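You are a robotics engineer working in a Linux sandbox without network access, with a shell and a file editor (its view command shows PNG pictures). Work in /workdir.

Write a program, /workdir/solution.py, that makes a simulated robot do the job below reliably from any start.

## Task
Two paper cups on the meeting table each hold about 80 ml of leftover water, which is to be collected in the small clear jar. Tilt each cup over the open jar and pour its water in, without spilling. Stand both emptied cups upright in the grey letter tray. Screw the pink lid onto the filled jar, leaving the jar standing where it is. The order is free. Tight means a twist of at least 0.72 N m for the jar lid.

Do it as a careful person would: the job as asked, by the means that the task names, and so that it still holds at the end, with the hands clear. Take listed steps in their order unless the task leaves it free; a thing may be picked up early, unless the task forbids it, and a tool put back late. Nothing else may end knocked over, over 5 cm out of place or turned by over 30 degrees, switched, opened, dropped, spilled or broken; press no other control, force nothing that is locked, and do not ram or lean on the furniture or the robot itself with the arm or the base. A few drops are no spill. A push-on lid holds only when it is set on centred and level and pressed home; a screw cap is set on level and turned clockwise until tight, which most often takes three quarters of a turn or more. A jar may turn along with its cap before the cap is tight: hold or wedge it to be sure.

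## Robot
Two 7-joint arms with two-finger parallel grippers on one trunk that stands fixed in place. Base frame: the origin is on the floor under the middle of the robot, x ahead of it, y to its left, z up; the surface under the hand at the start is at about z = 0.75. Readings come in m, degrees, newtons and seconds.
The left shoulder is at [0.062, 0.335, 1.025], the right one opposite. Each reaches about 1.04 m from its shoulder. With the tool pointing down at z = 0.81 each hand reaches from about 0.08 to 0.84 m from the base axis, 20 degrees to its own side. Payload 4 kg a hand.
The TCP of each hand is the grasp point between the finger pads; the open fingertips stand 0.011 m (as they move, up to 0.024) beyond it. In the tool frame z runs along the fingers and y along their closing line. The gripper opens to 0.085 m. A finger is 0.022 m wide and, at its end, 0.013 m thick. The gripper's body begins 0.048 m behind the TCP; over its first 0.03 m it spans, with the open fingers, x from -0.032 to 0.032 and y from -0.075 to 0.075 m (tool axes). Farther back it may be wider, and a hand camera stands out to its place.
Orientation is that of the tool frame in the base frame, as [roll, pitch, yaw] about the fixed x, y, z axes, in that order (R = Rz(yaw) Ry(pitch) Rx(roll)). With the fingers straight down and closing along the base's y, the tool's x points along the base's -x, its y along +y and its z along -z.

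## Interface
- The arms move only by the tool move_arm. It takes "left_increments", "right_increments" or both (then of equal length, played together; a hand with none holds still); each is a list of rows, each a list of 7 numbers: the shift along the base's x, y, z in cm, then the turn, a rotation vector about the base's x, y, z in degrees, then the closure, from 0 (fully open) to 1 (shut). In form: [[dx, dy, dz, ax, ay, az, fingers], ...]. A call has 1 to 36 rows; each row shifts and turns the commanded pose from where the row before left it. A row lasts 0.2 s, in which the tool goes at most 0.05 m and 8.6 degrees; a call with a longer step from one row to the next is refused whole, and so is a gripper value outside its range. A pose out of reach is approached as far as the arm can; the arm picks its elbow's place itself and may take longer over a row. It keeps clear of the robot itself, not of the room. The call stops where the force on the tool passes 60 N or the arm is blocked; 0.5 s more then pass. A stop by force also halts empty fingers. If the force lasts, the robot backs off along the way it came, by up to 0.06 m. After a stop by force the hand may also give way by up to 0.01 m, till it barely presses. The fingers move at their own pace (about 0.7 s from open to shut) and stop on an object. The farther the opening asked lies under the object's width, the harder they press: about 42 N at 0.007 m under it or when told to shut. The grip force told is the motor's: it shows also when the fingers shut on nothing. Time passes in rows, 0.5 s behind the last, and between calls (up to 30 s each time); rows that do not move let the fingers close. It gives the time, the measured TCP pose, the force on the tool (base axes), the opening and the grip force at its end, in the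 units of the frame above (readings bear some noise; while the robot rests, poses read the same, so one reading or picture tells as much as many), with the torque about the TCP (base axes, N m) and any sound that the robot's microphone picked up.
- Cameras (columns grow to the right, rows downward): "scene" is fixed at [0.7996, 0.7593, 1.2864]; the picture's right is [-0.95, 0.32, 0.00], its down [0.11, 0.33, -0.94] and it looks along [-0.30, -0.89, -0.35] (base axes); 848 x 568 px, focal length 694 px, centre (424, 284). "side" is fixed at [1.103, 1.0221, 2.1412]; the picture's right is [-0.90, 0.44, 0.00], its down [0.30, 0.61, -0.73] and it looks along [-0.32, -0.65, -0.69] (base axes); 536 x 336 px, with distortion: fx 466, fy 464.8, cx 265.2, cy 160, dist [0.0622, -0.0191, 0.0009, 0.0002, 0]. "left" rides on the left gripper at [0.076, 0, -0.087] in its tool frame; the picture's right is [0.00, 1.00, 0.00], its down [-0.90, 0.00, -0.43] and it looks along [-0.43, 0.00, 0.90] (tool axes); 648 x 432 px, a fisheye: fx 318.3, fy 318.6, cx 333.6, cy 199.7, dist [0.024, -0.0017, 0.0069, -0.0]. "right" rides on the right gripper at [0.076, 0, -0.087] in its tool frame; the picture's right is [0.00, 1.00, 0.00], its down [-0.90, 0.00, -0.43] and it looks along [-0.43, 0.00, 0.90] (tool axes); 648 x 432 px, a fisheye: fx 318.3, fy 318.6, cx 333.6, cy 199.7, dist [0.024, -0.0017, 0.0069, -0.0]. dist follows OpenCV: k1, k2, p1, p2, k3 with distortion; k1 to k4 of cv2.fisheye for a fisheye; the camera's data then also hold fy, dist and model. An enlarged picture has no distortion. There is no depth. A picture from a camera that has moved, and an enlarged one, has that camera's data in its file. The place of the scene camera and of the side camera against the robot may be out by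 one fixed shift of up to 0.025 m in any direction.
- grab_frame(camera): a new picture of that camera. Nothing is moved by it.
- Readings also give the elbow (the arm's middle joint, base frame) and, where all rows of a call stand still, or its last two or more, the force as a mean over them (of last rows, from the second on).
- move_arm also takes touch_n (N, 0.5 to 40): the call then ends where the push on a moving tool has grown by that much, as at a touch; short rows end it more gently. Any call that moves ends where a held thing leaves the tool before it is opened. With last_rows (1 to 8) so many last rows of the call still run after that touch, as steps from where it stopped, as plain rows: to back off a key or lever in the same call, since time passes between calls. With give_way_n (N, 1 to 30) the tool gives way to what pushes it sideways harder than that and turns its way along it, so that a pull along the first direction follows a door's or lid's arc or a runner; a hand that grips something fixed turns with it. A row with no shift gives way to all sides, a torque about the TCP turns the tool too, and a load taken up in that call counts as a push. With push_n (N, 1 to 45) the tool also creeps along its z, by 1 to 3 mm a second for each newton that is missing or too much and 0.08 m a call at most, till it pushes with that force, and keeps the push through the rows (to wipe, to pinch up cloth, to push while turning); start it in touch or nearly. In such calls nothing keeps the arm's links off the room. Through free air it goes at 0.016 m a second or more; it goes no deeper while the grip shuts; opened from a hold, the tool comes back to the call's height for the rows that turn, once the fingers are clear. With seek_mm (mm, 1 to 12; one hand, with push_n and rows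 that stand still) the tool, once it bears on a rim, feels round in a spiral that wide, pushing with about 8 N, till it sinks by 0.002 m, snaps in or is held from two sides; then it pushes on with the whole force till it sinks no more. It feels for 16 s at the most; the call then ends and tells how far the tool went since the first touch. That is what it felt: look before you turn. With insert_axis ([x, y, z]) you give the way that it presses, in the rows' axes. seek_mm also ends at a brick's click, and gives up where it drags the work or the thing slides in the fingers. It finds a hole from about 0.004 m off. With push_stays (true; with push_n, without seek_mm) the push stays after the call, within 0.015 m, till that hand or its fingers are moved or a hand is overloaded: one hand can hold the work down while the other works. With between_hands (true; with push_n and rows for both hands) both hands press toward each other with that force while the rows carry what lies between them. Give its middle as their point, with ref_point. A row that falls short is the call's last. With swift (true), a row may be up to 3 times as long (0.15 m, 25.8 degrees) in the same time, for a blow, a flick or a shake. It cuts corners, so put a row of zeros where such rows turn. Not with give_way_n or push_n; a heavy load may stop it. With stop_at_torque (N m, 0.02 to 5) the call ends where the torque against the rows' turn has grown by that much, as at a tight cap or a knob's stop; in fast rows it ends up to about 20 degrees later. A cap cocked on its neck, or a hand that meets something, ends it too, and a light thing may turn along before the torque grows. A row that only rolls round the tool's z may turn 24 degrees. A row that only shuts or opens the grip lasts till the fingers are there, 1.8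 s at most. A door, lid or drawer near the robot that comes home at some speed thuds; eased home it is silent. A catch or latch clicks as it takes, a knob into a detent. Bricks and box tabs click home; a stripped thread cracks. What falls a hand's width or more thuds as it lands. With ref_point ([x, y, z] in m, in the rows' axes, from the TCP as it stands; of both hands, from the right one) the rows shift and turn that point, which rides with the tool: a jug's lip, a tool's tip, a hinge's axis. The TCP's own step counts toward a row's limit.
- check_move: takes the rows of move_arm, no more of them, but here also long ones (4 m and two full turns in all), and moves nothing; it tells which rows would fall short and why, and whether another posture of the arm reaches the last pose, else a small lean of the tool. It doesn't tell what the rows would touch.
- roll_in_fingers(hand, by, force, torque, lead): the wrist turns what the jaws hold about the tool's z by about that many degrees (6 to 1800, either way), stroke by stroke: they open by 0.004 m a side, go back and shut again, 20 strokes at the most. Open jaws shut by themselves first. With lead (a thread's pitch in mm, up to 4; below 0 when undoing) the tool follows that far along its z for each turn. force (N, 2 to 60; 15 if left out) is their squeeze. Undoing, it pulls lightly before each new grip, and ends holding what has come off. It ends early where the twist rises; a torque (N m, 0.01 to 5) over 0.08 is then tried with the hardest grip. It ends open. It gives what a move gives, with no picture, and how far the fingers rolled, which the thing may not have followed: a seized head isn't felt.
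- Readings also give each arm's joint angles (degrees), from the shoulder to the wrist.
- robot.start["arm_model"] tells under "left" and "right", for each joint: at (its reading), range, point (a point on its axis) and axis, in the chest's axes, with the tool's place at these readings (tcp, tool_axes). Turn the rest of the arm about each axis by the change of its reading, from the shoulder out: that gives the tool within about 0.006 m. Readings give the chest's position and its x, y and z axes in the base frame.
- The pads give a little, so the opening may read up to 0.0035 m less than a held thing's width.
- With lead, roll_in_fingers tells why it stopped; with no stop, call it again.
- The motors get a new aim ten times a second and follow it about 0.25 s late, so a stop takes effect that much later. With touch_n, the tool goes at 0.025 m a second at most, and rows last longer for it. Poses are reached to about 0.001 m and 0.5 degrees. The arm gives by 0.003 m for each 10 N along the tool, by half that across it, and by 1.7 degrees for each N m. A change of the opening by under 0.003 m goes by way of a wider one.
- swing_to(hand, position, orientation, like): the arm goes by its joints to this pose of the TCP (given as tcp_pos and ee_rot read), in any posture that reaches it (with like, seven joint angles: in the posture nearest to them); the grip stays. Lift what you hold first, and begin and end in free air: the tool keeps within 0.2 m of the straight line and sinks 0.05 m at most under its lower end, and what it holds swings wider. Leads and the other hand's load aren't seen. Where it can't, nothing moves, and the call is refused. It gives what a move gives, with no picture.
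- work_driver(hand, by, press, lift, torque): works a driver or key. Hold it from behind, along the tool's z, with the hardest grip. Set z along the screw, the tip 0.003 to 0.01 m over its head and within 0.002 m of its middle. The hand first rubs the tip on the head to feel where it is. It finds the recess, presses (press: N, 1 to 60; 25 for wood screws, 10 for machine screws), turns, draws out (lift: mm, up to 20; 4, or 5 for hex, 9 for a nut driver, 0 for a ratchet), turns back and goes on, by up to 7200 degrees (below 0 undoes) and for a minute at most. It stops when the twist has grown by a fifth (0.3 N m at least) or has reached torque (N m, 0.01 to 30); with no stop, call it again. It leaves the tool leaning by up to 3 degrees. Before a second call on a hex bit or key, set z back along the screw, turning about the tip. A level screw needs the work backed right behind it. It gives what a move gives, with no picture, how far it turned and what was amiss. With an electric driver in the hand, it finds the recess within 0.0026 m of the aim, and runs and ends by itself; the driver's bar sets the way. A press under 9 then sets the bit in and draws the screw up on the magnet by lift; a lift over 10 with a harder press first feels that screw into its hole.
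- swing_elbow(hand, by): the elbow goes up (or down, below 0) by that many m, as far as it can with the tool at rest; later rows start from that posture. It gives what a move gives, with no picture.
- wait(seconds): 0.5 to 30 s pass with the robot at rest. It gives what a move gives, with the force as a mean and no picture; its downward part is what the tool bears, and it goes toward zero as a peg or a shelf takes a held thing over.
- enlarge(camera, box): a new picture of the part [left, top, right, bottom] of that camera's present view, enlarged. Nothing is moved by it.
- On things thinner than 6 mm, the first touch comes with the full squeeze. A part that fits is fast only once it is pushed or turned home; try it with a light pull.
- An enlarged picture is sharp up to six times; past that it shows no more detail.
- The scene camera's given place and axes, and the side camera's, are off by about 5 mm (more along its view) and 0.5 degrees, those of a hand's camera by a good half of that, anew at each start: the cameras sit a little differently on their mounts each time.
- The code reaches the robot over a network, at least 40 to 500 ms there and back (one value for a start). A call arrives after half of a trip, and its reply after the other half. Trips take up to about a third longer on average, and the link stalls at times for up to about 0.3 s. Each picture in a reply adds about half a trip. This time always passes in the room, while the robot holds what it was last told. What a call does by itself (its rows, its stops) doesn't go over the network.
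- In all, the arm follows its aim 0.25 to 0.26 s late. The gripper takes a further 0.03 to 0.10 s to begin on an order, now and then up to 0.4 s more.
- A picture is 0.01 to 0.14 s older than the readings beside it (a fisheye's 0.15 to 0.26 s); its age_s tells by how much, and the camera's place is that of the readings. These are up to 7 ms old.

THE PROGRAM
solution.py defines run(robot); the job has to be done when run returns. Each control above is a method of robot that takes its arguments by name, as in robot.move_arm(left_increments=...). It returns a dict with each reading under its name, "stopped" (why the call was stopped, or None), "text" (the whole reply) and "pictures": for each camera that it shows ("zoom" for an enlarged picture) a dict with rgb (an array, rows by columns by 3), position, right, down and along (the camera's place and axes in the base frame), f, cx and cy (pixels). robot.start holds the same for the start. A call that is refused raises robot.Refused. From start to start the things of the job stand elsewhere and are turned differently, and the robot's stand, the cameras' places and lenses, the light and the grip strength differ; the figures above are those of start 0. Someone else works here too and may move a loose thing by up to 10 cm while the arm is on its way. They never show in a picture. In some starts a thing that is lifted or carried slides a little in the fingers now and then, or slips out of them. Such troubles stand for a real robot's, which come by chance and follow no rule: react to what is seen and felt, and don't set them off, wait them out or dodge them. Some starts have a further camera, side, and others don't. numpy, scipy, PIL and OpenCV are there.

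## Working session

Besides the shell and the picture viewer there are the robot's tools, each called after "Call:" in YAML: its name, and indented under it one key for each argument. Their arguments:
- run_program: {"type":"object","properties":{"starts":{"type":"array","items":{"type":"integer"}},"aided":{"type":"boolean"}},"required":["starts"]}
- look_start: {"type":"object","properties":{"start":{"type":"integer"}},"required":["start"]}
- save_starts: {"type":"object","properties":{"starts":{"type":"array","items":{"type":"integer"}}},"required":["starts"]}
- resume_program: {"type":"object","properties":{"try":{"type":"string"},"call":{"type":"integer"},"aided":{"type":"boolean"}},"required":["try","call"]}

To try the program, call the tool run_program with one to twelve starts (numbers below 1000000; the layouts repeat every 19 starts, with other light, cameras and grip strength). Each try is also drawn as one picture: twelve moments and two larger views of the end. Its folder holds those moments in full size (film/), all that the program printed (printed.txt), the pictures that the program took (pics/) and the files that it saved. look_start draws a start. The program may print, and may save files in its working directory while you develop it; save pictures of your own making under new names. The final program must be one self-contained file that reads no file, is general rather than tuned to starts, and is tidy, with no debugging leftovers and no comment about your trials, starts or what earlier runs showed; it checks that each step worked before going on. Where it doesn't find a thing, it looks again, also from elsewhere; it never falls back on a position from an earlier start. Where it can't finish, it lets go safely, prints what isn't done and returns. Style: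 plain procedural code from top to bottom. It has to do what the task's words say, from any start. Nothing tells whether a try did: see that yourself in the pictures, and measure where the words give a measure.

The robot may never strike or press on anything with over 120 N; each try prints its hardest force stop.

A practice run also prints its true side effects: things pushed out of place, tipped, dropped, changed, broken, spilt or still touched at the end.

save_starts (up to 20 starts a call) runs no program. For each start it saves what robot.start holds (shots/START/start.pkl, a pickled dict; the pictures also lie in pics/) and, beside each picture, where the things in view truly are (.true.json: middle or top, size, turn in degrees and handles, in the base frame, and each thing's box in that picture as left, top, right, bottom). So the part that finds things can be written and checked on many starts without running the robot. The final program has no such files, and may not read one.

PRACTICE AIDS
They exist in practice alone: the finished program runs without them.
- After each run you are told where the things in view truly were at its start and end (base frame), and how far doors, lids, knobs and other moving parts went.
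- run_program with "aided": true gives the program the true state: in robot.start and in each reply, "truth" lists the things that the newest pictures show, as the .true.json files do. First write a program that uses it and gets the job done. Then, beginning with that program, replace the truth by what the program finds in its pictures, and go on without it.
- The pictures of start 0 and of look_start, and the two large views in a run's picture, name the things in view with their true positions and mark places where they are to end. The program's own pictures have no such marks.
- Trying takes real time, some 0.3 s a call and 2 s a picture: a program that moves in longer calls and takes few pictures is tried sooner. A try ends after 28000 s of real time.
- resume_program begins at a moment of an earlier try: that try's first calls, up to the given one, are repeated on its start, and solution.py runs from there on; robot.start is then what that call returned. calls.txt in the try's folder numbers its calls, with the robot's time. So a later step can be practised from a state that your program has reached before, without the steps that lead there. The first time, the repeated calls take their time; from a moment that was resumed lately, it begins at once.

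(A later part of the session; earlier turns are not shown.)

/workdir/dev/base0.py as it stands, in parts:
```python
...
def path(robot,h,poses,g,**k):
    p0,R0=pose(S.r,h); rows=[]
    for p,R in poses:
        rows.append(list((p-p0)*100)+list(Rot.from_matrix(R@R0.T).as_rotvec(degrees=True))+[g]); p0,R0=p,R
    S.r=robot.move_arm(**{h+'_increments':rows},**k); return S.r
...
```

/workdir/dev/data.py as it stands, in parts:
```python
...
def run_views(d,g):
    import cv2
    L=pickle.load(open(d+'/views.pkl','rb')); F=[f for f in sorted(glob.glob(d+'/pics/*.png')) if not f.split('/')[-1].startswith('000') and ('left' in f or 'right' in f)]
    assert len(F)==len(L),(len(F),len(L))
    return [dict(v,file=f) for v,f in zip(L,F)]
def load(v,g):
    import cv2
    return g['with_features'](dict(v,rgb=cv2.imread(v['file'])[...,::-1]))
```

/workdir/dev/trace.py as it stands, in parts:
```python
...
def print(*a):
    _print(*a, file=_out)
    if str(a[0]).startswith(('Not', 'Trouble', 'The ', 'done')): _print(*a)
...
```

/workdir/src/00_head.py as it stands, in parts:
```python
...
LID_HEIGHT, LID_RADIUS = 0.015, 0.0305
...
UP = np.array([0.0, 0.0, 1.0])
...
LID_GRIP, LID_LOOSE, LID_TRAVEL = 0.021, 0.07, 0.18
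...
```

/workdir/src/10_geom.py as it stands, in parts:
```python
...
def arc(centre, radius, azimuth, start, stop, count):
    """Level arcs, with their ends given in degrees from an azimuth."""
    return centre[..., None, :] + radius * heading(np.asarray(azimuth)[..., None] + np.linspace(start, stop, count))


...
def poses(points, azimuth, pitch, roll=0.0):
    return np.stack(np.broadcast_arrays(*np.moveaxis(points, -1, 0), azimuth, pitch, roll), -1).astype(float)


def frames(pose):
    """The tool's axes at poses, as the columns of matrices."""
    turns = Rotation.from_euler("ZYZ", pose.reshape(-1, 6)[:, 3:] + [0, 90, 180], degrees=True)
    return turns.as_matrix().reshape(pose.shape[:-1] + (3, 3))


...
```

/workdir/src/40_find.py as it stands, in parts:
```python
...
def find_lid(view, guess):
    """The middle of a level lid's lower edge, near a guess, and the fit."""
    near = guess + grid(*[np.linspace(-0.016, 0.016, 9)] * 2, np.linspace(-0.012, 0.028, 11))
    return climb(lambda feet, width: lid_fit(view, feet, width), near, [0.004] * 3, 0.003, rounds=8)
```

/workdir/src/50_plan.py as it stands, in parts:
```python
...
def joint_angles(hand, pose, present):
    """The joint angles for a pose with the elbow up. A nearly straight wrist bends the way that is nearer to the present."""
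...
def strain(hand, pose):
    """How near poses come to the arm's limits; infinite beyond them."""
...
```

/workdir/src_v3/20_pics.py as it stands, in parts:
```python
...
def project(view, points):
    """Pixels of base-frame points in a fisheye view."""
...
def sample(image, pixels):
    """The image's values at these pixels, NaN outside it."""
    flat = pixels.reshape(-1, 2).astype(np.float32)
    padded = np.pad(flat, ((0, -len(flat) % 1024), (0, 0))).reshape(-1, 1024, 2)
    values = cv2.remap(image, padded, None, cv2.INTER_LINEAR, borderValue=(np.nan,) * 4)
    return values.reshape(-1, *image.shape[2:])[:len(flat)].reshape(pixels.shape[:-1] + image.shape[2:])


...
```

```bash
cd /workdir && cat src/60_move.py src/80_cups.py dev/chaos.py
```

```text
# ---------------------------------------------------------------- moving

def need(condition, trouble):
    if not condition:
        raise RuntimeError(trouble)


def attempt(job, step, *arguments):
    """Do a step. Gives whether it worked, and says so if it didn't."""
    try:
        step(job, *arguments)
    except (RuntimeError, job.robot.Refused) as trouble:
        print("Trouble:", trouble)
        return False
    return True


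def measured(job, hand):
    """The TCP and the tool's axes, as last read."""
    return np.array(job.now[hand + "_tcp_pos"]), Rotation.from_euler("xyz", job.now[hand + "_ee_rot"], degrees=True).as_matrix()


def gripping(job, hand):
    return job.now[hand + "_gripper_force"] > 1.0 and job.now[hand + "_finger_gap"] > 0.05


def rows_for(job, hand, path):
    """The increments that lead from what a hand was last told through a path of poses."""
    points, axes = np.vstack([job.aim[hand][0], path[:, :3]]), np.concatenate([[job.aim[hand][1]], frames(path)])
    turns = Rotation.from_matrix(axes[1:] @ np.swapaxes(axes[:-1], 1, 2)).as_rotvec(degrees=True)
    rows = np.c_[100 * np.diff(points, axis=0), turns, np.full(len(path), 1 - job.gap[hand] / FULL_GAP)]
    return {hand + "_increments": rows.tolist()}


def divided(start, plan, speed, spin):
    """A plan cut into steps of at most this many metres and degrees."""
    path = [start]
    for goal in np.reshape(plan, (-1, 6)):
        change = goal - path[-1]
        count = int(np.ceil(max(length(change[:3]) / speed, np.abs(change[3:]).sum() / spin, 1e-3)))
        path.extend(line(path[-1], goal, count + 1)[1:])


def note_arrival(job, hand, path):
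    """Keep track of where a hand is after a path. Gives why it stopped short, or None, and the pose's number."""
    tcp, axes = measured(job, hand)
    turns = Rotation.from_matrix(axes @ np.swapaxes(frames(path), 1, 2)).as_rotvec(degrees=True)
    miss = length(path[:, :3] - tcp) + 0.002 * length(turns)
    trouble = job.now["stopped"] or ("out of reach" if miss[-1] > 0.02 else None)
    if trouble or "out of reach" in job.now["text"]:
        nearest = miss.argmin()
        job.pose[hand], job.aim[hand] = np.r_[tcp, path[nearest, 3:] + [turns[nearest, 2], 0, 0]], (tcp, axes)
    else:
        job.pose[hand], job.aim[hand] = path[-1], (path[-1, :3], frames(path[-1]))
    return trouble, miss.argmin() if trouble else len(path) - 1


def try_move(job, hand, plan, speed=0.035, spin=7.0, **options):
    """Follow a plan and come to rest. Gives why the arm stopped short, or None."""
    path = divided(job.pose[hand], plan, speed, spin)
    path = np.vstack([path, path[-1]])
    while len(path):
        part = np.array_split(path, (len(path) + 35) // 36)[0]
        job.now = job.robot.move_arm(**rows_for(job, hand, part), **options)
        trouble, reached = note_arrival(job, hand, part)
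        if trouble and not ("left the tool" in trouble and gripping(job, hand)):
            return trouble
        path = path[reached + 1:]
    return None


def move(job, hand, plan, **pace):
    trouble = try_move(job, hand, plan, **pace)
    need(not trouble, f"the {hand} arm stopped: {trouble}")


def set_gap(job, hand, gap):
    job.gap[hand] = gap
    job.now = job.robot.move_arm(**{hand + "_increments": [[0.0] * 6 + [1 - gap / FULL_GAP]] * 3})


def swing(job, hand, pose):
    """Go to a pose by the joints, into the posture with the elbow up. Gives whether it could be done."""
    like = joint_angles(hand, pose, job.now[hand + "_joint angles"])
    try:
        job.now = job.robot.swing_to(hand=hand, position=pose[:3].tolist(), like=like.tolist(),
                                     orientation=Rotation.from_matrix(frames(pose)).as_euler("xyz", degrees=True).tolist())
    except job.robot.Refused:
        return False
    return not note_arrival(job, hand, pose[None])[0]


def wrist_pose(hand, wrist, inward, pitch):
    """The pose with the wrist so far ahead of, outside and above the shoulder, and the fingers turned inward."""
    pose = poses(SHOULDER[hand] + np.multiply(wrist, [1, SIDE[hand], 1]), -inward * SIDE[hand], pitch)
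    pose[:3] += HAND_LENGTH * frames(pose)[:, 2]
    return pose


def route(hand, start, goal, stage):
    """Poses round the shoulder, so many degrees apart. Between flat and steep ones the wrist straightens high in front."""
    if (start[4] > 60) != (goal[4] > 60):
        first, last = (wrist_pose(hand, [0.4, 0.05, 0.25], 0, 70 if pose[4] > 60 else 5) for pose in (start, goal))
        return [*route(hand, start, first, stage), last, *route(hand, last, goal, stage)]
    ends = np.array([start, goal])
    count = int(np.ceil(np.abs((goal - start) * [140, 140, 140, 1, 1, 1]).max() / stage - 0.01)) + 1
    wrists = (ends[:, :3] - HAND_LENGTH * frames(ends)[..., 2] - SHOULDER[hand])[:, :2]
    way = line(start, goal, count)
    wrist = SHOULDER[hand] + np.linspace(*length(wrists), count)[:, None] * heading(np.linspace(*bearing(wrists), count))
    way[:, :2] = (wrist + HAND_LENGTH * frames(way)[..., 2])[:, :2]
    return way[1:]


def travel(job, hand, goal, height=TRAVEL):
    """Go up, over all things and down to a pose. The way over goes by the joints, since rows let the elbow sink in turns."""
    if job.pose[hand][2] < TABLE + height - 0.002:
        top = raised(job.pose[hand], height)
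        move(job, hand, [top, unrolled(top)], speed=0.025)
    for pose in route(hand, job.pose[hand], raised(goal, height), 22 if hand in job.held else 50):
        if not swing(job, hand, pose):
            move(job, hand, pose)
    if goal[2] < TABLE + height - 0.002:
        move(job, hand, goal, speed=0.025)


def park(job, hand, glance=GLANCES[0]):
    """Bring a hand high up at its own side, from where its camera overlooks the table."""
    travel(job, hand, wrist_pose(hand, [0.15, 0.26, 0.36], *glance))


def in_reach(job, hand, plan):
    path = divided(job.pose[hand], plan, 0.02, 5)
    path = path[np.linspace(0, len(path) - 1, min(len(path), 36)).round().astype(int)]
    return "fall short" not in job.robot.check_move(**rows_for(job, hand, path))["text"]


def choose(job, hand, plans, efforts, height=TRAVEL):
    """Go to the beginning of the easiest plan that the arm can follow, and give its number."""
    efforts = efforts.copy()
    for _ in range(8):
        best = efforts.argmin()
        if not np.isfinite(efforts[best]):
            break
        travel(job, hand, plans[best, 0], height)
        if in_reach(job, hand, plans[best]):
            return best
        efforts += 3 * np.exp(-length(plans[:, -1, 3:] - plans[best, -1, 3:]) / 20)
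        efforts[best] = np.inf
    raise RuntimeError(f"the {hand} arm finds no way")


# ---------------------------------------------------------------- taking and leaving things

def reach_round(job, hand, thing):
    """Put the open fingers round a cup or the jar, looking at it from above and from close by."""
    for _ in range(6):
        plans, efforts = grip_plans(job, hand, thing)
        plan = plans[choose(job, hand, plans, efforts)]
        if as_planned(job, hand, thing):
            move(job, hand, plan[1], speed=0.025)
            if stays(job, hand, thing):
                grip = grip_poses(job, thing, plan[2, 3], plan[2, 4] - thing.grip[1])
                move(job, hand, [grip + 0.7 * (plan[1] - plan[2]), grip], speed=0.012)
                return
    raise RuntimeError(f"the {thing.name} wasn't found in one place for long enough")


def leave(job, hand, thing):
    """Draw the open fingers back from a standing thing, starting low enough that a cup's rim can't hang on them."""
    pose = job.pose[hand]
    for height in floor_height(job, thing.at) + CUP_FREE - np.array([0, 0.012]):
        try_move(job, hand, at_height(pose, height), speed=0.004, touch_n=5)
        move(job, hand, shifted(job.pose[hand], 0.075, 0.035), speed=0.008)
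        if thing is job.jar or track(job, thing, look(job, hand)):
            return


def withdraw(job, hand):
    """Open the fingers, draw them back from a cup or jar that stands between them, and go up."""
    pose, steep = job.pose[hand], job.pose[hand][4] > 60
    job.held.pop(hand, None)
    set_gap(job, hand, LID_LOOSE if steep else FULL_GAP)
    if not steep and pose[2] < TABLE + CUP_HEIGHT + 0.015 and not pose[5]:
        for thing in round_things(job, [job.lid]):
            if length(thing.at - pose[:2]) < 0.05:
                leave(job, hand, thing)
    move(job, hand, raised(job.pose[hand], LID_TRAVEL if steep else TRAVEL), speed=0.02)
    if steep:
        set_gap(job, hand, FULL_GAP)


def set_down(job, hand, lowest):
    """Lower what a hand holds toward a pose until it touches, and let it go."""
    try_move(job, hand, lowest, speed=0.0015, touch_n=1.5)
    withdraw(job, hand)


# ---------------------------------------------------------------- the cups

def cup_hold(job, hand):
    """How the cup sits in the fingers: the middle of its rim and its axis, in the tool frame.

    The cup tapers, so the grip goes slack where it has ridden up, and is then tightened.
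    """
    for _ in range(4):
        force = job.now[hand + "_gripper_force"]
        hold, fit = find_held_cup(look(job, hand), upright_hold(), min(CUP_GIVE * force, CUP_SQUEEZE))
        if force > CUP_SLACK or fit < 0.4:
            break
        set_gap(job, hand, job.gap[hand] - 0.0032)
    need(gripping(job, hand), "the cup has slipped from the fingers")
    return hold if fit > 0.25 else upright_hold()


def slid(hold, before, most):
    """Whether the rim or the foot of a held cup is more than so far from where it was."""
    shift, turn = hold - before
    return max(length(shift), length(shift - CUP_HEIGHT * turn)) > most


def pour_hold(job, hand):
    """How the cup sits in the fingers, which for pouring must be well away from its lip."""
    hold = cup_hold(job, hand)
    need(not slid(hold, upright_hold(), 0.018), "the cup has slid in the fingers")
    return hold


def pick_cup(job, hand, cup):
    """Grip a cup lightly and lift it a little. If it slides in the fingers, it is set down and gripped anew."""
    for _ in range(4):
        reach_round(job, hand, cup)
        grip = job.pose[hand]
        for gap in CUP_GAP - np.array([0, 0.0015, 0.003, 0.0045]):
            set_gap(job, hand, gap)
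            if job.now[hand + "_gripper_force"] > CUP_FIRM:
                break
        need(gripping(job, hand), "the fingers shut beside the cup")
        job.held[hand], cup.placed = cup, False
        try_move(job, hand, shifted(grip, up=0.025), speed=0.008)
        if gripping(job, hand) and not slid(cup_hold(job, hand), upright_hold(), 0.012):
            return
        set_down(job, hand, shifted(grip, up=-0.02))
    raise RuntimeError("the cup keeps sliding in the fingers")


def weight(job, hand):
    job.now = job.robot.wait(seconds=2.0)
    return -job.now[hand + "_mean force"][2]


def tilt_cup(job, hand, azimuth, side):
    """Tilt the cup over the jar's mouth until it is past level, and back. Gives the weight that it lost."""
    before = weight(job, hand)
    if not stays(job, hand, job.jar):
        return None
    move(job, hand, pour_poses(job.jar.at, azimuth, side, pour_hold(job, hand))[1:3], speed=0.01, spin=4)
    path = pour_poses(job.jar.at, azimuth, side, pour_hold(job, hand))
    trouble = try_move(job, hand, path[2:], speed=0.005, spin=2.2)
    job.now = job.robot.wait(seconds=2.5)
    move(job, hand, path[side * path[:, 5] < side * job.pose[hand][5] + 1][:0:-1], spin=4)
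    need(not trouble, f"the {hand} arm stopped while pouring: {trouble}")
    return before - weight(job, hand)


def pour(job, hand, cup):
    """Empty the held cup into the jar. If it hasn't got clearly lighter, it is tilted once more."""
    tilts = 0
    for _ in range(6):
        plans, efforts = pour_plans(job, hand, cup, pour_hold(job, hand))
        plan = plans[choose(job, hand, plans, efforts)]
        azimuth, side, hold = plan[1, 3], np.sign(plan[1, 5]), pour_hold(job, hand)
        move(job, hand, plan[1], spin=5)
        if as_planned(job, hand, job.jar):
            move(job, hand, pour_poses(job.jar.at, azimuth, side, hold)[1], speed=0.02)
            lost = tilt_cup(job, hand, azimuth, side)
            print('weight', lost and round(lost, 2))
            tilts += lost is not None
            cup.full = lost is None or lost < 0.35 and tilts < 2
        move(job, hand, plan[1::-1])
        if not cup.full:
            return
    raise RuntimeError("the cup couldn't be brought over the jar")


def stand_cup(job, hand, cup, near=None):
    """Stand the held cup in the tray, or else on the table near a point, and see that it stands."""
    bumps = []
    for _ in range(8):
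        hold = cup_hold(job, hand)
        plans, efforts, spots = tray_plans(job, hand, cup, hold) if near is None else table_plans(job, hand, cup, hold, near)
        efforts += room_for_next(job, cup, spots) if near is None else 0
        efforts += sum(5 * np.exp(-length((plans[:, 1] - bump) * [1, 1, 0, 0.002, 0.002, 0]) / 0.04) for bump in bumps)
        best = choose(job, hand, plans, efforts)
        spot, azimuth, lean = spots[best], plans[best, 1, 3], plans[best, 1, 4] - upright_pitch(hold)
        if not as_planned(job, hand):
            continue
        move(job, hand, shifted(plans[best, 1], up=TRAY_WALL + 0.03), speed=0.025)
        latest = cup_hold(job, hand)
        if slid(latest, hold, 0.008):
            continue
        if try_move(job, hand, shifted(stand_poses(spot, azimuth, lean, latest), up=0.008), speed=0.005, touch_n=3):
            bumps.append(plans[best, 1])
            continue
        latest = cup_hold(job, hand)
        if slid(latest, hold, 0.008):
            continue
        cup.at, cup.placed = spot[:2], True
        set_down(job, hand, shifted(stand_poses(spot, azimuth, lean, latest), up=-0.035))
        as_planned(job, hand, cup, *(other for other in job.cups if stored(job, other)))
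        return
    raise RuntimeError("no free place was found for the cup")


def clear_cup(job, cup):
    """Take a cup as far on its way, over the jar to the tray, as one hand can."""
    locate(job, cup, job.jar, job.tray)
    hand = best_hand(job, cup)
    cup.tries[hand] += 1
    if not job.inspected:
        inspect_tray(job, hand)
    pick_cup(job, hand, cup)
    if cup.full and np.isfinite(pour_plans(job, hand, cup, upright_hold())[1].min()):
        pour(job, hand, cup)
    to_tray = not cup.full and np.isfinite(tray_plans(job, hand, cup, upright_hold())[1].min())
    stand_cup(job, hand, cup, None if to_tray else job.jar.at)
    park(job, hand)

# ---- fault injection (development only)
_rng = np.random.default_rng()
_done = set()
def _once(key):
    if key in _done: return False
    _done.add(key); return True
def _nudge(job, thing, key):
    if _once(key):
        a, r = _rng.uniform(0, 6.283), _rng.uniform(.04, .1)
        thing.at = thing.at + np.r_[r * np.cos(a), r * np.sin(a), [_rng.uniform(-10, 10)] * (len(thing.at) - 2)]
        print(job.now['t'], 'CHAOS', key, thing.at.round(3))
def _pre(name, act):
    f = globals()[name]
    def g(job, *a, **k):
        act(job, *a); return f(job, *a, **k)
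    globals()[name] = g
_pre('pick_cup', lambda job, hand, cup: _nudge(job, cup, 'cup%d' % id(cup)))
_pre('pour', lambda job, hand, cup: _nudge(job, job.jar, 'jar%d' % id(cup)))
def _tray(job, hand, cup, near=None):
    _nudge(job, job.tray, 'tray')
_pre('stand_cup', _tray)
_pre('pick_lid', lambda job, hand, pitch: _nudge(job, job.lid, 'lid'))
def _hj(job, hand):
    need(not _once('holdfail'), 'CHAOS hold')
    _nudge(job, job.jar, 'jarhold')
_pre('hold_jar', _hj)
_sl = screw_lid
def screw_lid(job, hand, foot, turns, pitch):
    if _once('screw'):
        move(job, hand, poses(foot + (grip_height(pitch) - .002) * UP, turns[0] - 24, pitch)); need(False, 'CHAOS screw')
    _sl(job, hand, foot, turns, pitch)
```

```bash
cd /workdir && cat dev/sheet.py dev/ov.py dev/trace.py; grep -n -v "^turned" runs/021_start137/trace.txt | cut -c1-220 | tail -70
```

```text
import sys; sys.path[:0]=['dev','.']
from ov import *
# sheet.py run t0 t1 [hand] [scale]
d,t0,t1=sys.argv[1],float(sys.argv[2]),float(sys.argv[3]); hand=sys.argv[4] if len(sys.argv)>4 else None
V=[v for v in run_views('runs/'+d,G) if t0<=v['t']<=t1 and hand in (None,'-',v['hand'])][:12]
ims=[]
for v in V:
    im=cv2.imread(v['file']); cv2.putText(im,f"{v['t']} {v['hand']} F{v['force']}",(10,420),0,.8,(0,0,255),2); ims.append(im)
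n=3 if len(ims)>4 else 2
save(ims,n,float(sys.argv[5]) if len(sys.argv)>5 else .7)
import sys; sys.path[:0]=['dev','.']
from data import *; G=lib(); globals().update(G)
import cv2
np.set_printoptions(suppress=True,linewidth=200,precision=4)
def pick(d,t,hand=None):
    return min((v for v in run_views('runs/'+d,G) if hand in (None,v['hand'])),key=lambda v:abs(v['t']-t))
def draw(im,w,P,c):
    for p in project(w,np.reshape(P,(-1,3))):
        if np.isfinite(p).all() and abs(p).max()<2000: cv2.circle(im,tuple(p.round().astype(int)),1,c,-1)
def tray_pts(t):
    O=tray_outline(np.array(t,float)); L=line(O[:-1],O[1:],14); return np.concatenate([L,L+TRAY_WALL*UP])
def save(ims,n=2,f=1):
    ims=ims+[ims[0]*0]*(-len(ims)%n)
    cv2.imwrite('v/a.png',cv2.resize(np.vstack([np.hstack(ims[i:i+n]) for i in range(0,len(ims),n)]),None,fx=f,fy=f,interpolation=cv2.INTER_AREA))


# ---- development tracing (not part of the final program)
import pickle as _pk, time as _tm
_log = []
_out = open('trace.txt', 'w', buffering=1)
_print = print
def print(*a):
    _print(*a, file=_out)
    if str(a[0]).startswith(('Not', 'Trouble', 'The ', 'done')): _print(*a)
def _wrap(name, show):
    f = globals()[name]
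    def g(job, *a, **k):
        r = f(job, *a, **k)
        try: show(job, a, r)
        except Exception as e: print('trace', name, e)
        return r
    globals()[name] = g
def _keep(job, a, v):
    _log.append(dict(truth=_truth[0], force=job.now[a[0] + '_gripper_force'], read_gap=job.now[a[0] + '_finger_gap'], t=job.now['t'], hand=a[0], gap=job.gap[a[0]], **{k: x for k, x in v.items() if k not in ('rgb', 'light', 'pink', 'tan', 'grey', 'colour', 'rough')}))
    _pk.dump(_log, open('views.pkl', 'wb'))
_wrap('look', _keep)
def _h(job, a, r):
    F = frames(poses(np.zeros(3), 0, CUP_PITCH))
    print(job.now['t'], 'hold', a[0], ((r[0] - upright_hold()[0]) @ F.T * 1e3).round(1), 'lean', round(np.degrees(np.arctan2(-r[1, 2], r[1, 0])), 1), 'fit', _last[0], 'grip', job.now[a[0] + '_finger_gap'], job.now[a[0] + '_gripper_force'])
_last = [0]
_fr = find_held_cup
def find_held_cup(*a):
    r = _fr(*a); _last[0] = round(r[1], 2); return r
_wrap('cup_hold', _h)
_wrap('choose', lambda job, a, r: print(job.now['t'], 'plan', a[0], a[1][r, -1].round(2), 'effort', a[2][r].round(1), 'best', a[2].min().round(1)))
_wrap('try_move', lambda job, a, r: r and print(job.now['t'], 'STOP', a[0], r[:90], job.pose[a[0]].round(3), job.now[a[0] + '_ft_force']))
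_wrap('as_planned', lambda job, a, r: print(job.now['t'], 'as_planned', r, [(x.name, x.at.round(4)) for x in a[1:]]))
_wrap('in_reach', lambda job, a, r: r or print('   not in reach', a[1][-1].round(2), job.now[a[0] + '_joint angles']))
_wrap('survey', lambda job, a, r: print(job.now['t'], 'survey done'))
_st = search_table
def search_table(job, thing, views):
    r = _st(job, thing, views); print('search', thing.name, r[0].round(3), round(r[1], 2)); return r
_tr = track
_fo = find_round
def find_round(*a):
    r = _fo(*a); _fit[0] = round(r[1], 2); return r
_fit = [0]
def track(job, thing, view):
    old = thing.at; r = _tr(job, thing, view)
    if length((thing.at - old)[:2]) > .015: print('   MOVED', thing.name, old.round(3), thing.at.round(3))
    return r
np.set_printoptions(suppress=True, linewidth=200)
_truth = [None]
_nj = new_job
class _Proxy:
    def __init__(self, r): self._r = r
    def __getattr__(self, k): return getattr(self._r, k)
    def grab_frame(self, **k):
        r = self._r.grab_frame(**k); _truth[0] = r.get('truth'); return r
    def move_arm(self, **k):
        t = self.t; r = self._r.move_arm(**k); self.t = r['t']
        h = 'left' if 'left_increments' in k else 'right'
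        n = len(k[h + '_increments'])
        _print(r['t'], h, n, 'rows', r[h + '_tcp_pos'], 'elbow', r[h + '_elbow'], r[h + '_joint angles'], 'F', r[h + '_ft_force'], r[h + '_finger_gap'], r[h + '_gripper_force'], [l for l in r['text'].split('\n') if not l.startswith(('t:', 'left_', 'right_', 'chest', 'left joints', 'right joints'))], file=_moves)
        return r
    t = 0
_moves = open('moves.txt', 'w', buffering=1)
def new_job(robot): return _nj(_Proxy(robot))
def _true(job, hand, name):
    tcp, axes = measured(job, hand)
    o = [o for o in _truth[0] or [] if name in o['name'] and length(np.array(o['centre']) - tcp) < .05]
    return (o[0], ((np.array(o[0]['centre']) - tcp) @ axes @ frames(poses(np.zeros(3), 0, job.pose[hand][4] if name == 'lid' else CUP_PITCH)).T * 1e3).round(1), o[0]['tilt']) if o else None
_wrap('cup_hold', lambda job, a, r: _truth[0] and print('      true', _true(job, a[0], 'cup')[1:], 'pitch/roll', job.pose[a[0]][4:].round()))
_wrap('lid_hold', lambda job, a, r: print(job.now['t'], 'lid hold', (frames(poses(np.zeros(3), 0, job.pose[a[0]][4])) @ r * 1e3).round(1), _truth[0] and _true(job, a[0], 'lid')[1:]))
_wrap('inspect_tray', lambda job, a, r: print('tray', job.inspected, job.tray.at.round(4)))
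def _sw(self, **k):
    h = k['hand']
    try: r = self._r.swing_to(**k)
    except self._r.Refused as e:
        print('swing refused', str(e)[:150], np.round(k['position'], 2), np.round(k['like'])); raise
    _print(r['t'], h, 0, 'rows', r[h + '_tcp_pos'], 'elbow', r[h + '_elbow'], r[h + '_joint angles'], 'F', r[h + '_ft_force'], r[h + '_finger_gap'], r[h + '_gripper_force'], [l for l in r['text'].split('\n') if not l.startswith(('t:', 'left_', 'right_', 'chest', 'left joints', 'right joints'))], file=_moves)
    d = np.abs(np.array(r[h + '_joint angles']) - k['like'])
    if d[[1, 3, 5]].max() > 15: print(r['t'], 'swing odd', r[h + '_joint angles'], np.round(k['like']))
    return r
_Proxy.swing_to = _sw
97:544.8 lid hold [ -0.7   0.2 -27.8] None
98:550.4 STOP left stopped in row 14 (left hand): the force on the tool changed by as much as was asked; the  [ 0.589 -0.092  0.866 68.8   80.     0.   ] [0.0, -0.3, -0.3]
99:touch [ 0.5884 -0.0929  0.8383] jar [ 0.5883 -0.0928] 0.32
100:seek [ 0.5935 -0.0951  0.8382] [2.0, 2.6, 9.5] ]
101:left joints allow a turn about the tool's z of: [290.0, -70.0]
102:the left tool went since the first touch: [0.005, -0.0022, 0.0001]
103:chest position: [0.0002, 0.0003, 1.0248]
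104:chest axes: [[1.0, 0.0, 0.0001], [0.0, 1.0, -0.0001], [-0.0001, 0.0001, 1.0]]
105:settled [ 0.5936 -0.0911  0.843 ] 0.66
106:578.8 lid hold [ -1.5  -0.2 -22.1] None
107:584.6 STOP left stopped in row 15 (left hand): the force on the tool changed by as much as was asked; the  [ 0.589 -0.092  0.859 69.317 80.     0.   ] [-0.1, 0.4, 0.1]
108:touch [ 0.5888 -0.0936  0.8368] jar [ 0.589  -0.0929] 0.34
109:seek [ 0.5932 -0.0953  0.8368] [-4.0, 4.8, 8.9] 37]
110:left joints allow a turn about the tool's z of: [290.0, -70.0]
111:the left tool went since the first touch: [0.0041, -0.0015, 0.0]
112:chest position: [0.0001, 0.0003, 1.0248]
113:chest axes: [[1.0, 0.0, 0.0002], [0.0, 1.0, -0.0001], [-0.0002, 0.0001, 1.0]]
114:settled [ 0.5912 -0.0917  0.8394] 0.77
115:613.1 lid hold [ -0.4   0.2 -19.1] None
116:619.0 STOP left stopped in row 15 (left hand): the force on the tool changed by as much as was asked; the  [ 0.589 -0.093  0.856 69.165 80.     0.   ] [-0.6, -0.5, 0.3]
117:touch [ 0.5888 -0.0935  0.8369] jar [ 0.5882 -0.0927] 0.33
118:seek [ 0.5945 -0.0939  0.837 ] [-4.1, 6.6, 8.4] 
119:left joints allow a turn about the tool's z of: [290.0, -70.0]
120:the left tool went since the first touch: [0.0056, -0.0004, 0.0001]
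121:chest position: [0.0001, 0.0003, 1.0248]
122:chest axes: [[1.0, 0.0, 0.0002], [0.0, 1.0, -0.0001], [-0.0002, 0.0001, 1.0]]
123:settled [ 0.5928 -0.0912  0.8366] 0.75
124:Trouble: CHAOS screw
125:699.2 plan left [  0.59  -0.08   0.8  -74.92   6.     0.  ] effort 0.9 best 0.9
126:699.2 as_planned True [('jar', array([ 0.5974, -0.1003]))]
127:707.2 plan left [  0.6   -0.11   0.8  -75.88   6.     0.  ] effort 0.8 best 0.8
128:707.2 as_planned False [('jar', array([ 0.5969, -0.0998]))]
129:710.2 plan left [  0.59  -0.09   0.8  -75.1    6.     0.  ] effort 0.9 best 0.9
130:710.2 as_planned True [('jar', array([ 0.5966, -0.0998]))]
131:718.2 plan left [  0.6   -0.1    0.8  -75.84   6.     0.  ] effort 0.8 best 0.8
132:718.2 as_planned False [('jar', array([ 0.597, -0.099]))]
133:721.0 plan left [  0.59  -0.09   0.8  -75.05   6.     0.  ] effort 0.9 best 0.9
134:721.0 as_planned True [('jar', array([ 0.5976, -0.1002]))]
135:729.0 plan left [  0.6   -0.11   0.8  -75.96   6.     0.  ] effort 0.8 best 0.8
136:   MOVED jar [ 0.598 -0.114] [ 0.597 -0.098]
137:729.0 as_planned False [('jar', array([ 0.5966, -0.0984]))]
138:Trouble: the jar wasn't found in one place for long enough
139:773.3 plan right [ 0.59 -0.11  0.8  71.87  6.    0.  ] effort 1.3 best 1.3
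140:   MOVED jar [ 0.597 -0.098] [ 0.596 -0.083]
141:773.3 as_planned False [('jar', array([ 0.5961, -0.0833]))]
142:775.9 plan right [ 0.59 -0.09  0.8  73.23  6.    0.  ] effort 1.3 best 1.3
143:775.9 as_planned True [('jar', array([ 0.5954, -0.0847]))]
144:784.1 plan right [ 0.6  -0.08  0.8  67.78  6.    0.  ] effort 1.2 best 1.2
145:784.1 as_planned False [('jar', array([ 0.5956, -0.0848]))]
146:786.7 plan right [ 0.59 -0.09  0.8  73.13  6.    0.  ] effort 1.3 best 1.3
147:786.7 as_planned True [('jar', array([ 0.5952, -0.0839]))]
148:   MOVED jar [ 0.602 -0.075] [ 0.61 -0.06]
149:Trouble: the jar isn't between the fingers
150:844.4 plan left [  0.61  -0.05   0.8  -71.79   6.     0.  ] effort 0.9 best 0.9
151:   MOVED jar [ 0.61 -0.06] [ 0.598 -0.102]
152:844.4 as_planned False [('jar', array([ 0.5975, -0.1017]))]
153:847.1 plan left [  0.6   -0.09   0.8  -75.19   6.     0.  ] effort 0.9 best 0.9
154:847.1 as_planned True [('jar', array([ 0.5978, -0.0991]))]
155:855.0 plan left [  0.6   -0.11   0.8  -75.83   6.     0.  ] effort 0.8 best 0.8
156:855.0 as_planned False [('jar', array([ 0.5975, -0.0988]))]
157:857.7 plan left [  0.6   -0.09   0.8  -75.01   6.     0.  ] effort 0.9 best 0.9
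158:857.7 as_planned True [('jar', array([ 0.5979, -0.0997]))]
159:865.5 plan left [  0.6   -0.11   0.8  -75.87   6.     0.  ] effort 0.8 best 0.8
160:   MOVED jar [ 0.599 -0.114] [ 0.598 -0.098]
161:865.5 as_planned False [('jar', array([ 0.5976, -0.0979]))]
162:868.2 plan left [  0.6   -0.09   0.8  -74.95   6.     0.  ] effort 0.9 best 0.9
163:868.2 as_planned True [('jar', array([ 0.5979, -0.0999]))]
164:Trouble: the jar wasn't found in one place for long enough
165:Not done: the lid isn't tight on the jar
166:done 901.9
```

```bash
cd /workdir && sed -n 78,97p runs/021_start137/trace.txt | cut -c1-200; python dev/sheet.py 021_start137 535 730 left 0.65
```

```text
423.6 plan right [ 0.37 -0.2   0.77 23.62 90.    0.  ] effort 0.7 best 0.7
423.6 as_planned True [('lid', array([ 0.3689, -0.201 ]))]
433.6 lid hold [ -0.1  -0.4 -20.9] None
Trouble: CHAOS hold
448.1 plan right [ 0.37 -0.2   0.77 23.67 90.    0.  ] effort 0.6 best 0.6
455.9 STOP right stopped in row 22 (right hand): the force on the tool changed by as much as was asked; the [ 0.37  -0.2    0.774 23.6   90.     0.   ] [0.5, 0.0, 0.4]
492.0 plan left [  0.37  -0.2    0.77 -60.09  80.     0.  ] effort 0.1 best 0.1
   MOVED lid [ 0.37 -0.2 ] [ 0.429 -0.268]
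492.0 as_planned False [('lid', array([ 0.4292, -0.2681]))]
496.1 plan left [  0.43  -0.27   0.77 -58.67  80.     0.  ] effort 0.8 best 0.8
496.1 as_planned True [('lid', array([ 0.4318, -0.2697]))]
506.0 lid hold [  0.2  -0.5 -23.7] None
514.4 CHAOS jarhold [ 0.612 -0.003]
519.4 plan right [ 0.61 -0.01  0.8  73.11  6.    0.  ] effort 1.0 best 1.0
   MOVED jar [ 0.612 -0.003] [ 0.591 -0.092]
519.4 as_planned False [('jar', array([ 0.5906, -0.0921]))]
522.4 plan right [ 0.59 -0.1   0.8  72.68  6.    0.  ] effort 1.3 best 1.3
522.4 as_planned True [('jar', array([ 0.5894, -0.0926]))]
stroke 80 69.08458040137415 -146.91541959862585
544.8 lid hold [ -0.7   0.2 -27.8] None
```

View /workdir/v/a.png

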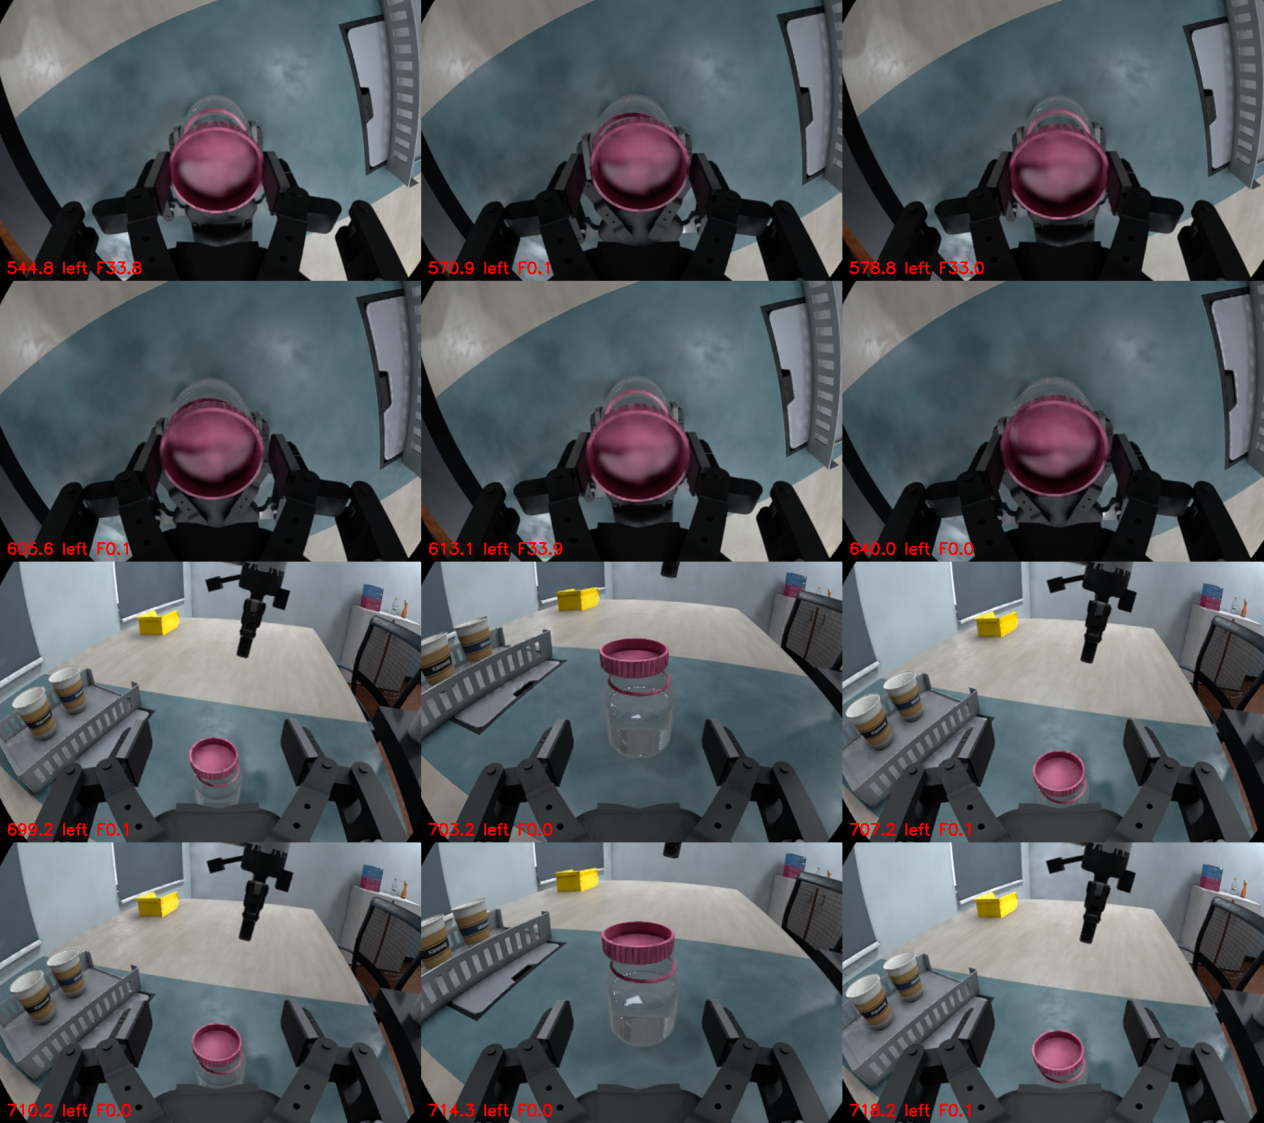

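```bash
cd /workdir && awk '$1>430 && $1<460' runs/021_start137/moves.txt | cut -c1-60,140-330; python dev/sheet.py 021_start137 423 507 - 0.65
```

```text
430.2 right 8 rows [0.3695, -0.2, 0.7706] elbow [0.2782, -0.854 0.1 []
431.9 right 3 rows [0.3696, -0.2, 0.7708] elbow [0.2753, -0.611 34.3 []
433.6 right 5 rows [0.3702, -0.1996, 0.8013] elbow [0.2478,  0.0611 33.2 []
436.5 right 9 rows [0.3691, -0.1998, 0.9302] elbow [0.1462, 0.0611 33.5 []
438.2 right 0 rows [0.4832, -0.2378, 0.9295] elbow [0.2211, 611 33.9 []
440.0 right 0 rows [0.5901, -0.314, 0.9297] elbow [0.3047, -1 33.6 []
441.3 left 3 rows [0.444, 0.4609, 1.2301] elbow [0.0534, 0.30.085 0.0 []
442.6 left 3 rows [0.444, 0.4609, 1.2301] elbow [0.0534, 0.3.085 0.1 []
445.2 right 0 rows [0.4828, -0.2374, 0.9301] elbow [0.2258, 001 27.8 ['heard: thud', 'stopped (right hand): the held thing left the tool; the commanded pose is now the measured one']
446.5 right 3 rows [0.4828, -0.2374, 0.9302] elbow [0.2258, 001 27.5 []
448.1 right 0 rows [0.3689, -0.2002, 0.9296] elbow [0.1456, .0001 27.7 []
450.7 right 8 rows [0.3692, -0.2003, 0.8014] elbow [0.247, -.0001 27.4 []
455.9 right 25 rows [0.3699, -0.2002, 0.7741] elbow [0.2739,0.0001 27.4 ["stopped in row 22 (right hand): the force on the tool changed by as much as was asked; the commanded pose now lies on the row's line, as far along as the tool got"]
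457.8 right 3 rows [0.3698, -0.2002, 0.7743] elbow [0.2739, ] 0.0698 0.0 []
```

View /workdir/v/a.png

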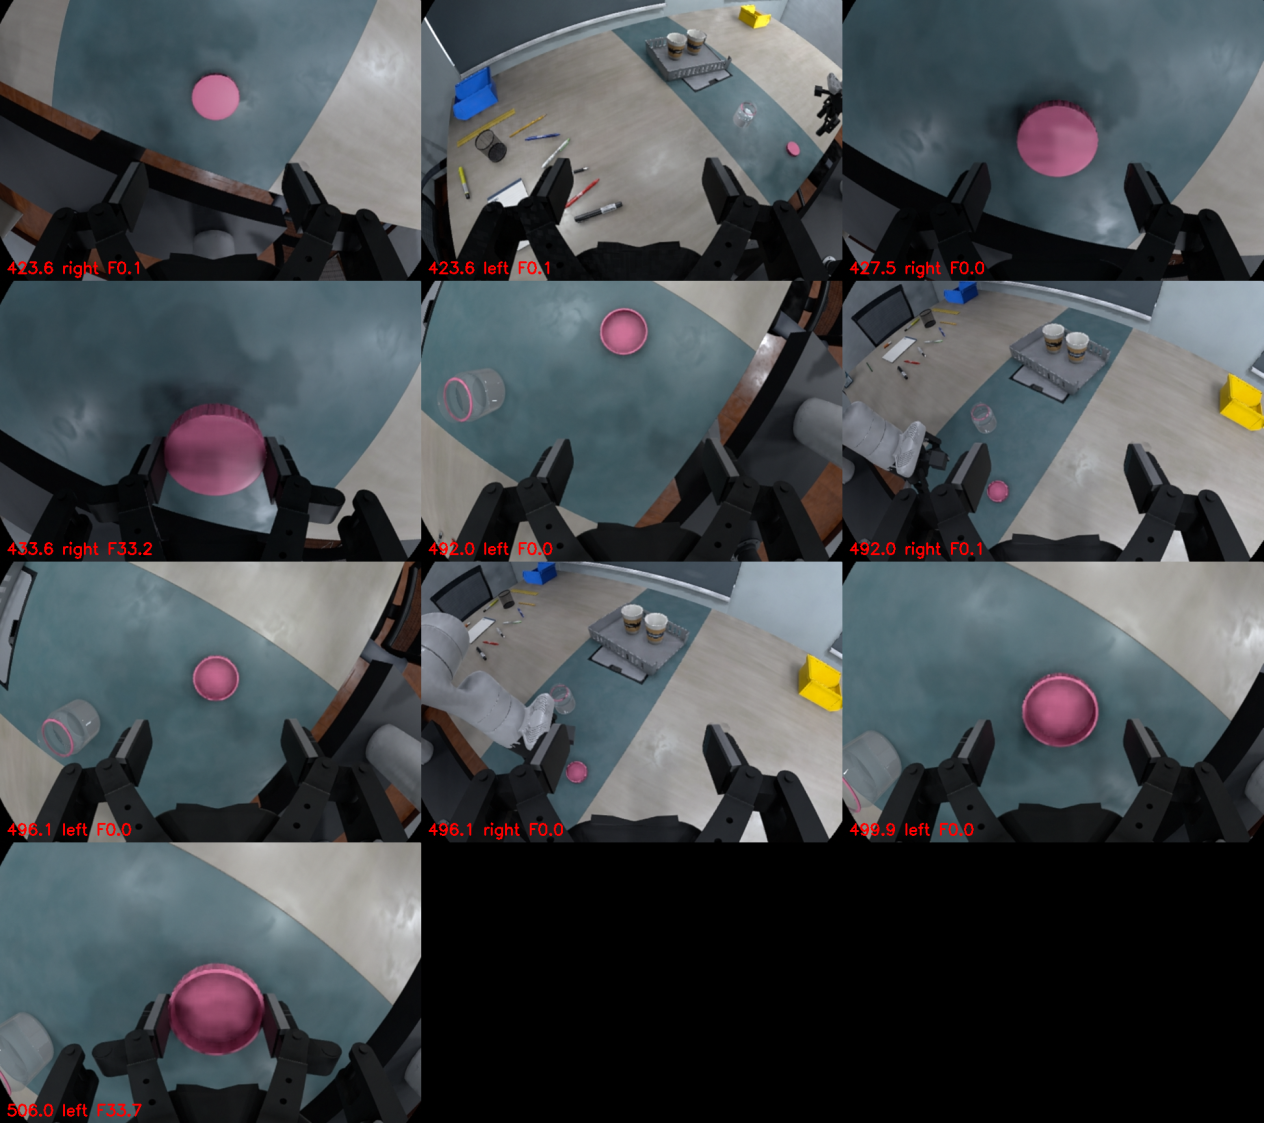

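```bash
cd /workdir && cat dev/data.py | head -50; cat > dev/t30.py <<'E'
import sys; sys.path[:0]=['dev','.']
from ov import *
import glob
def hollow(view, foot):
    rings = np.stack([arc(foot + LID_HEIGHT * UP, r, 0, 0, 350, 36) for r in np.linspace(0.020, 0.032, 25)])
    light = sample(view["light"], project(view, rings))
    return np.median((light - np.minimum.accumulate(light))[10:].max(0))
for d in sorted(glob.glob('runs/02[01]*')+glob.glob('runs/019*')):
    out=[]
    V=run_views(d,G)
    for v in V:
        if v['gap']==0 and v['force']>20 and v['axes'][2,2]<-.85 and .05<v['read_gap']<.066 and v['tcp'][2]<.82:
            w=load(v,G); foot,fit=find_lid(w,w['tcp']-LID_GRIP*UP)
            out.append('%.0f:%.2f(%.2f)'%(v['t'],hollow(w,foot),fit))
    print(d[5:],out)
E
python dev/t30.py
```

```text
import pickle, glob, json, numpy as np
def lib(*upto):
    import os
    src=''.join(open(f).read() for f in sorted(glob.glob('/workdir/src/*.py')))
    g={}; exec(compile(src,'lib','exec'),g); return g
def truth(n):
    T={}
    for f in glob.glob(f'/workdir/shots/{n%19}/pics/*.true.json'):
        for o in json.load(open(f))['things']:
            if 'top' in o: T['tray']=np.array([*o['top'][:2],o['yaw']])
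            elif 'cup' in o['name']: T.setdefault('cups',set()).add(tuple(o['centre'][:2]))
            elif o['name']=='jar lid': T['lid']=np.array(o['centre'][:2])
            elif o['name']=='plastic jar': T['jar']=np.array(o['centre'][:2])
    T['cups']=np.array(sorted(T['cups']))
    if 'lid' not in T: T['lid']=np.array({5:(.67,-.1),6:(.62,-.1),14:(.62,-.05)}[n%19])
    return T
def survey(n):
    return pickle.load(open(glob.glob(f'/workdir/runs/0[01][09]_start{n}/log.pkl')[0],'rb'))
def views(n,g,start=True):
    from base0 import pose
    M=pickle.load(open('/workdir/dev/mount.pkl','rb')); V=[]
    for t,r in survey(n):
        for h in ('left','right'):
            if h in r['pictures'] and (start or t!='start'):
                p,R=pose(r,h); V.append(dict(g['with_features'](r['pictures'][h]),position=p+R@M[n,h],hand=h,raw=r['pictures'][h]['position'],R=R))
    return V
def run_views(d,g):
    import cv2
    L=pickle.load(open(d+'/views.pkl','rb')); F=[f for f in sorted(glob.glob(d+'/pics/*.png')) if not f.split('/')[-1].startswith('000') and ('left' in f or 'right' in f)]
    assert len(F)==len(L),(len(F),len(L))
    return [dict(v,file=f) for v,f in zip(L,F)]
def load(v,g):
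    import cv2
    return g['with_features'](dict(v,rgb=cv2.imread(v['file'])[...,::-1]))
019_start124 ['402:0.08(0.65)']
019_start125 ['445:0.07(0.63)']
019_start126 ['448:0.08(0.73)']
019_start127 ['327:0.07(0.74)']
019_start128 ['326:0.10(0.76)', '424:0.17(0.84)']
019_start129 ['393:0.07(0.86)']
019_start130 ['360:0.09(0.85)']
019_start131 ['700:0.06(0.70)']
019_start132 ['356:0.04(0.64)']
019_start133 ['317:0.07(0.79)']
019_start134 ['312:0.06(0.75)']
019_start135 ['367:0.05(0.65)']
020_start103 ['351:0.08(0.82)']
020_start107 ['355:0.04(0.72)']
020_start109 ['371:0.11(0.72)']
020_start117 ['364:0.04(0.65)']
020_start121 ['315:0.05(0.69)']
020_start124 ['358:0.08(0.67)']
020_start125 ['339:0.07(0.64)']
020_start126 ['350:0.08(0.77)']
020_start128 ['336:0.13(0.76)']
020_start131 ['312:0.06(0.72)']
020_start133 ['323:0.10(0.80)']
020_start135 ['430:0.08(0.67)']
021_start136 ['404:0.06(0.70)', '466:0.07(0.71)']
021_start137 ['434:0.06(0.70)', '506:0.56(0.89)']
021_start138 ['421:0.05(0.79)', '472:0.08(0.82)', '568:0.10(0.82)', '668:0.09(0.81)']
021_start139 ['392:0.10(0.71)', '452:0.06(0.74)']
021_start140 ['370:0.05(0.69)', '428:0.09(0.70)']
021_start141 ['392:0.08(0.78)', '463:0.06(0.81)']
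021_start142 ['431:0.08(0.76)', '498:0.09(0.78)']
021_start143 ['467:0.08(0.68)', '531:0.08(0.72)']
```

```bash
cd /workdir && cat > dev/t31.py <<'E'
import sys; sys.path[:0]=['dev','.']
from ov import *
import pickle
np.set_printoptions(precision=1)
S=pickle.load(open('shots/0/start.pkl','rb'))
print([j['range'] for j in S['arm_model']['left']['joints']] if 'joints' in S['arm_model']['left'] else S['arm_model']['left'].keys())
for r in (90,-90): print(r, frames(poses(np.zeros(3),-90,0,r))[:,0])
for x in (.45,.55,.6):
  for z in (1.1,1.2,1.3):
    M=np.array([x,0,z]); out=[]
    for p in (90,65):
        a=poses(M,-p,0,-90); b=poses(M,-90,p-90)
        out+= [strain('left',a).round(1), joint_angles('left',a,np.zeros(7))[3:].round(), strain('left',b).round(1), joint_angles('left',b,np.zeros(7))[3:].round()]
    print(x,z,*out)
E
python dev/t31.py
```

```text
dict_keys(['at', 'range', 'point', 'axis', 'slides', 'tcp', 'tool_axes'])
90 [-1. -0.  0.]
-90 [ 1.  0. -0.]
0.45 1.1 0.9 [ 117.   87.  -88. -119.] 0.8 [117.  87. -88. -29.] 2.8 [ 139.   54.  -81. -102.] inf [ 117.   77. -113.  -11.]
0.45 1.2 1.1 [ 111.   87.  -87. -137.] 0.6 [111.  87. -87. -47.] 1.5 [ 132.   60.  -67. -124.] inf [ 117.   72. -109.  -26.]
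0.45 1.3 1.9 [ 101.   88.  -87. -155.] 0.6 [101.  88. -87. -65.] 1.2 [ 120.   71.  -58. -147.] 1.2 [ 113.   67. -103.  -43.]
0.55 1.1 0.9 [  97.   88.  -88. -131.] 0.6 [ 97.  88. -88. -41.] 0.8 [ 122.   59.  -76. -112.] inf [  97.   73. -110.  -27.]
0.55 1.2 1.4 [  91.   88.  -88. -146.] 0.6 [ 91.  88. -88. -56.] 0.6 [ 116.   65.  -67. -130.] 1.3 [  97.   70. -106.  -39.]
0.55 1.3 2.4 [  82.   89.  -87. -161.] 0.6 [ 82.  89. -87. -71.] 1.1 [ 105.   74.  -60. -150.] 1.0 [  93.   66. -101.  -52.]
0.6 1.1 1.1 [  86.   88.  -88. -137.] 0.6 [ 86.  88. -88. -47.] 0.5 [ 113.   61.  -73. -118.] 1.3 [  86.   71. -108.  -35.]
0.6 1.2 1.6 [  80.   89.  -88. -151.] 0.6 [ 80.  89. -88. -61.] 0.6 [ 107.   67.  -66. -134.] 1.2 [  86.   68. -104.  -45.]
0.6 1.3 2.9 [  70.   89.  -87. -166.] 0.6 [ 70.  89. -87. -76.] 1.3 [  97.   75.  -60. -152.] 1.0 [ 82.  66. -99. -57.]
```

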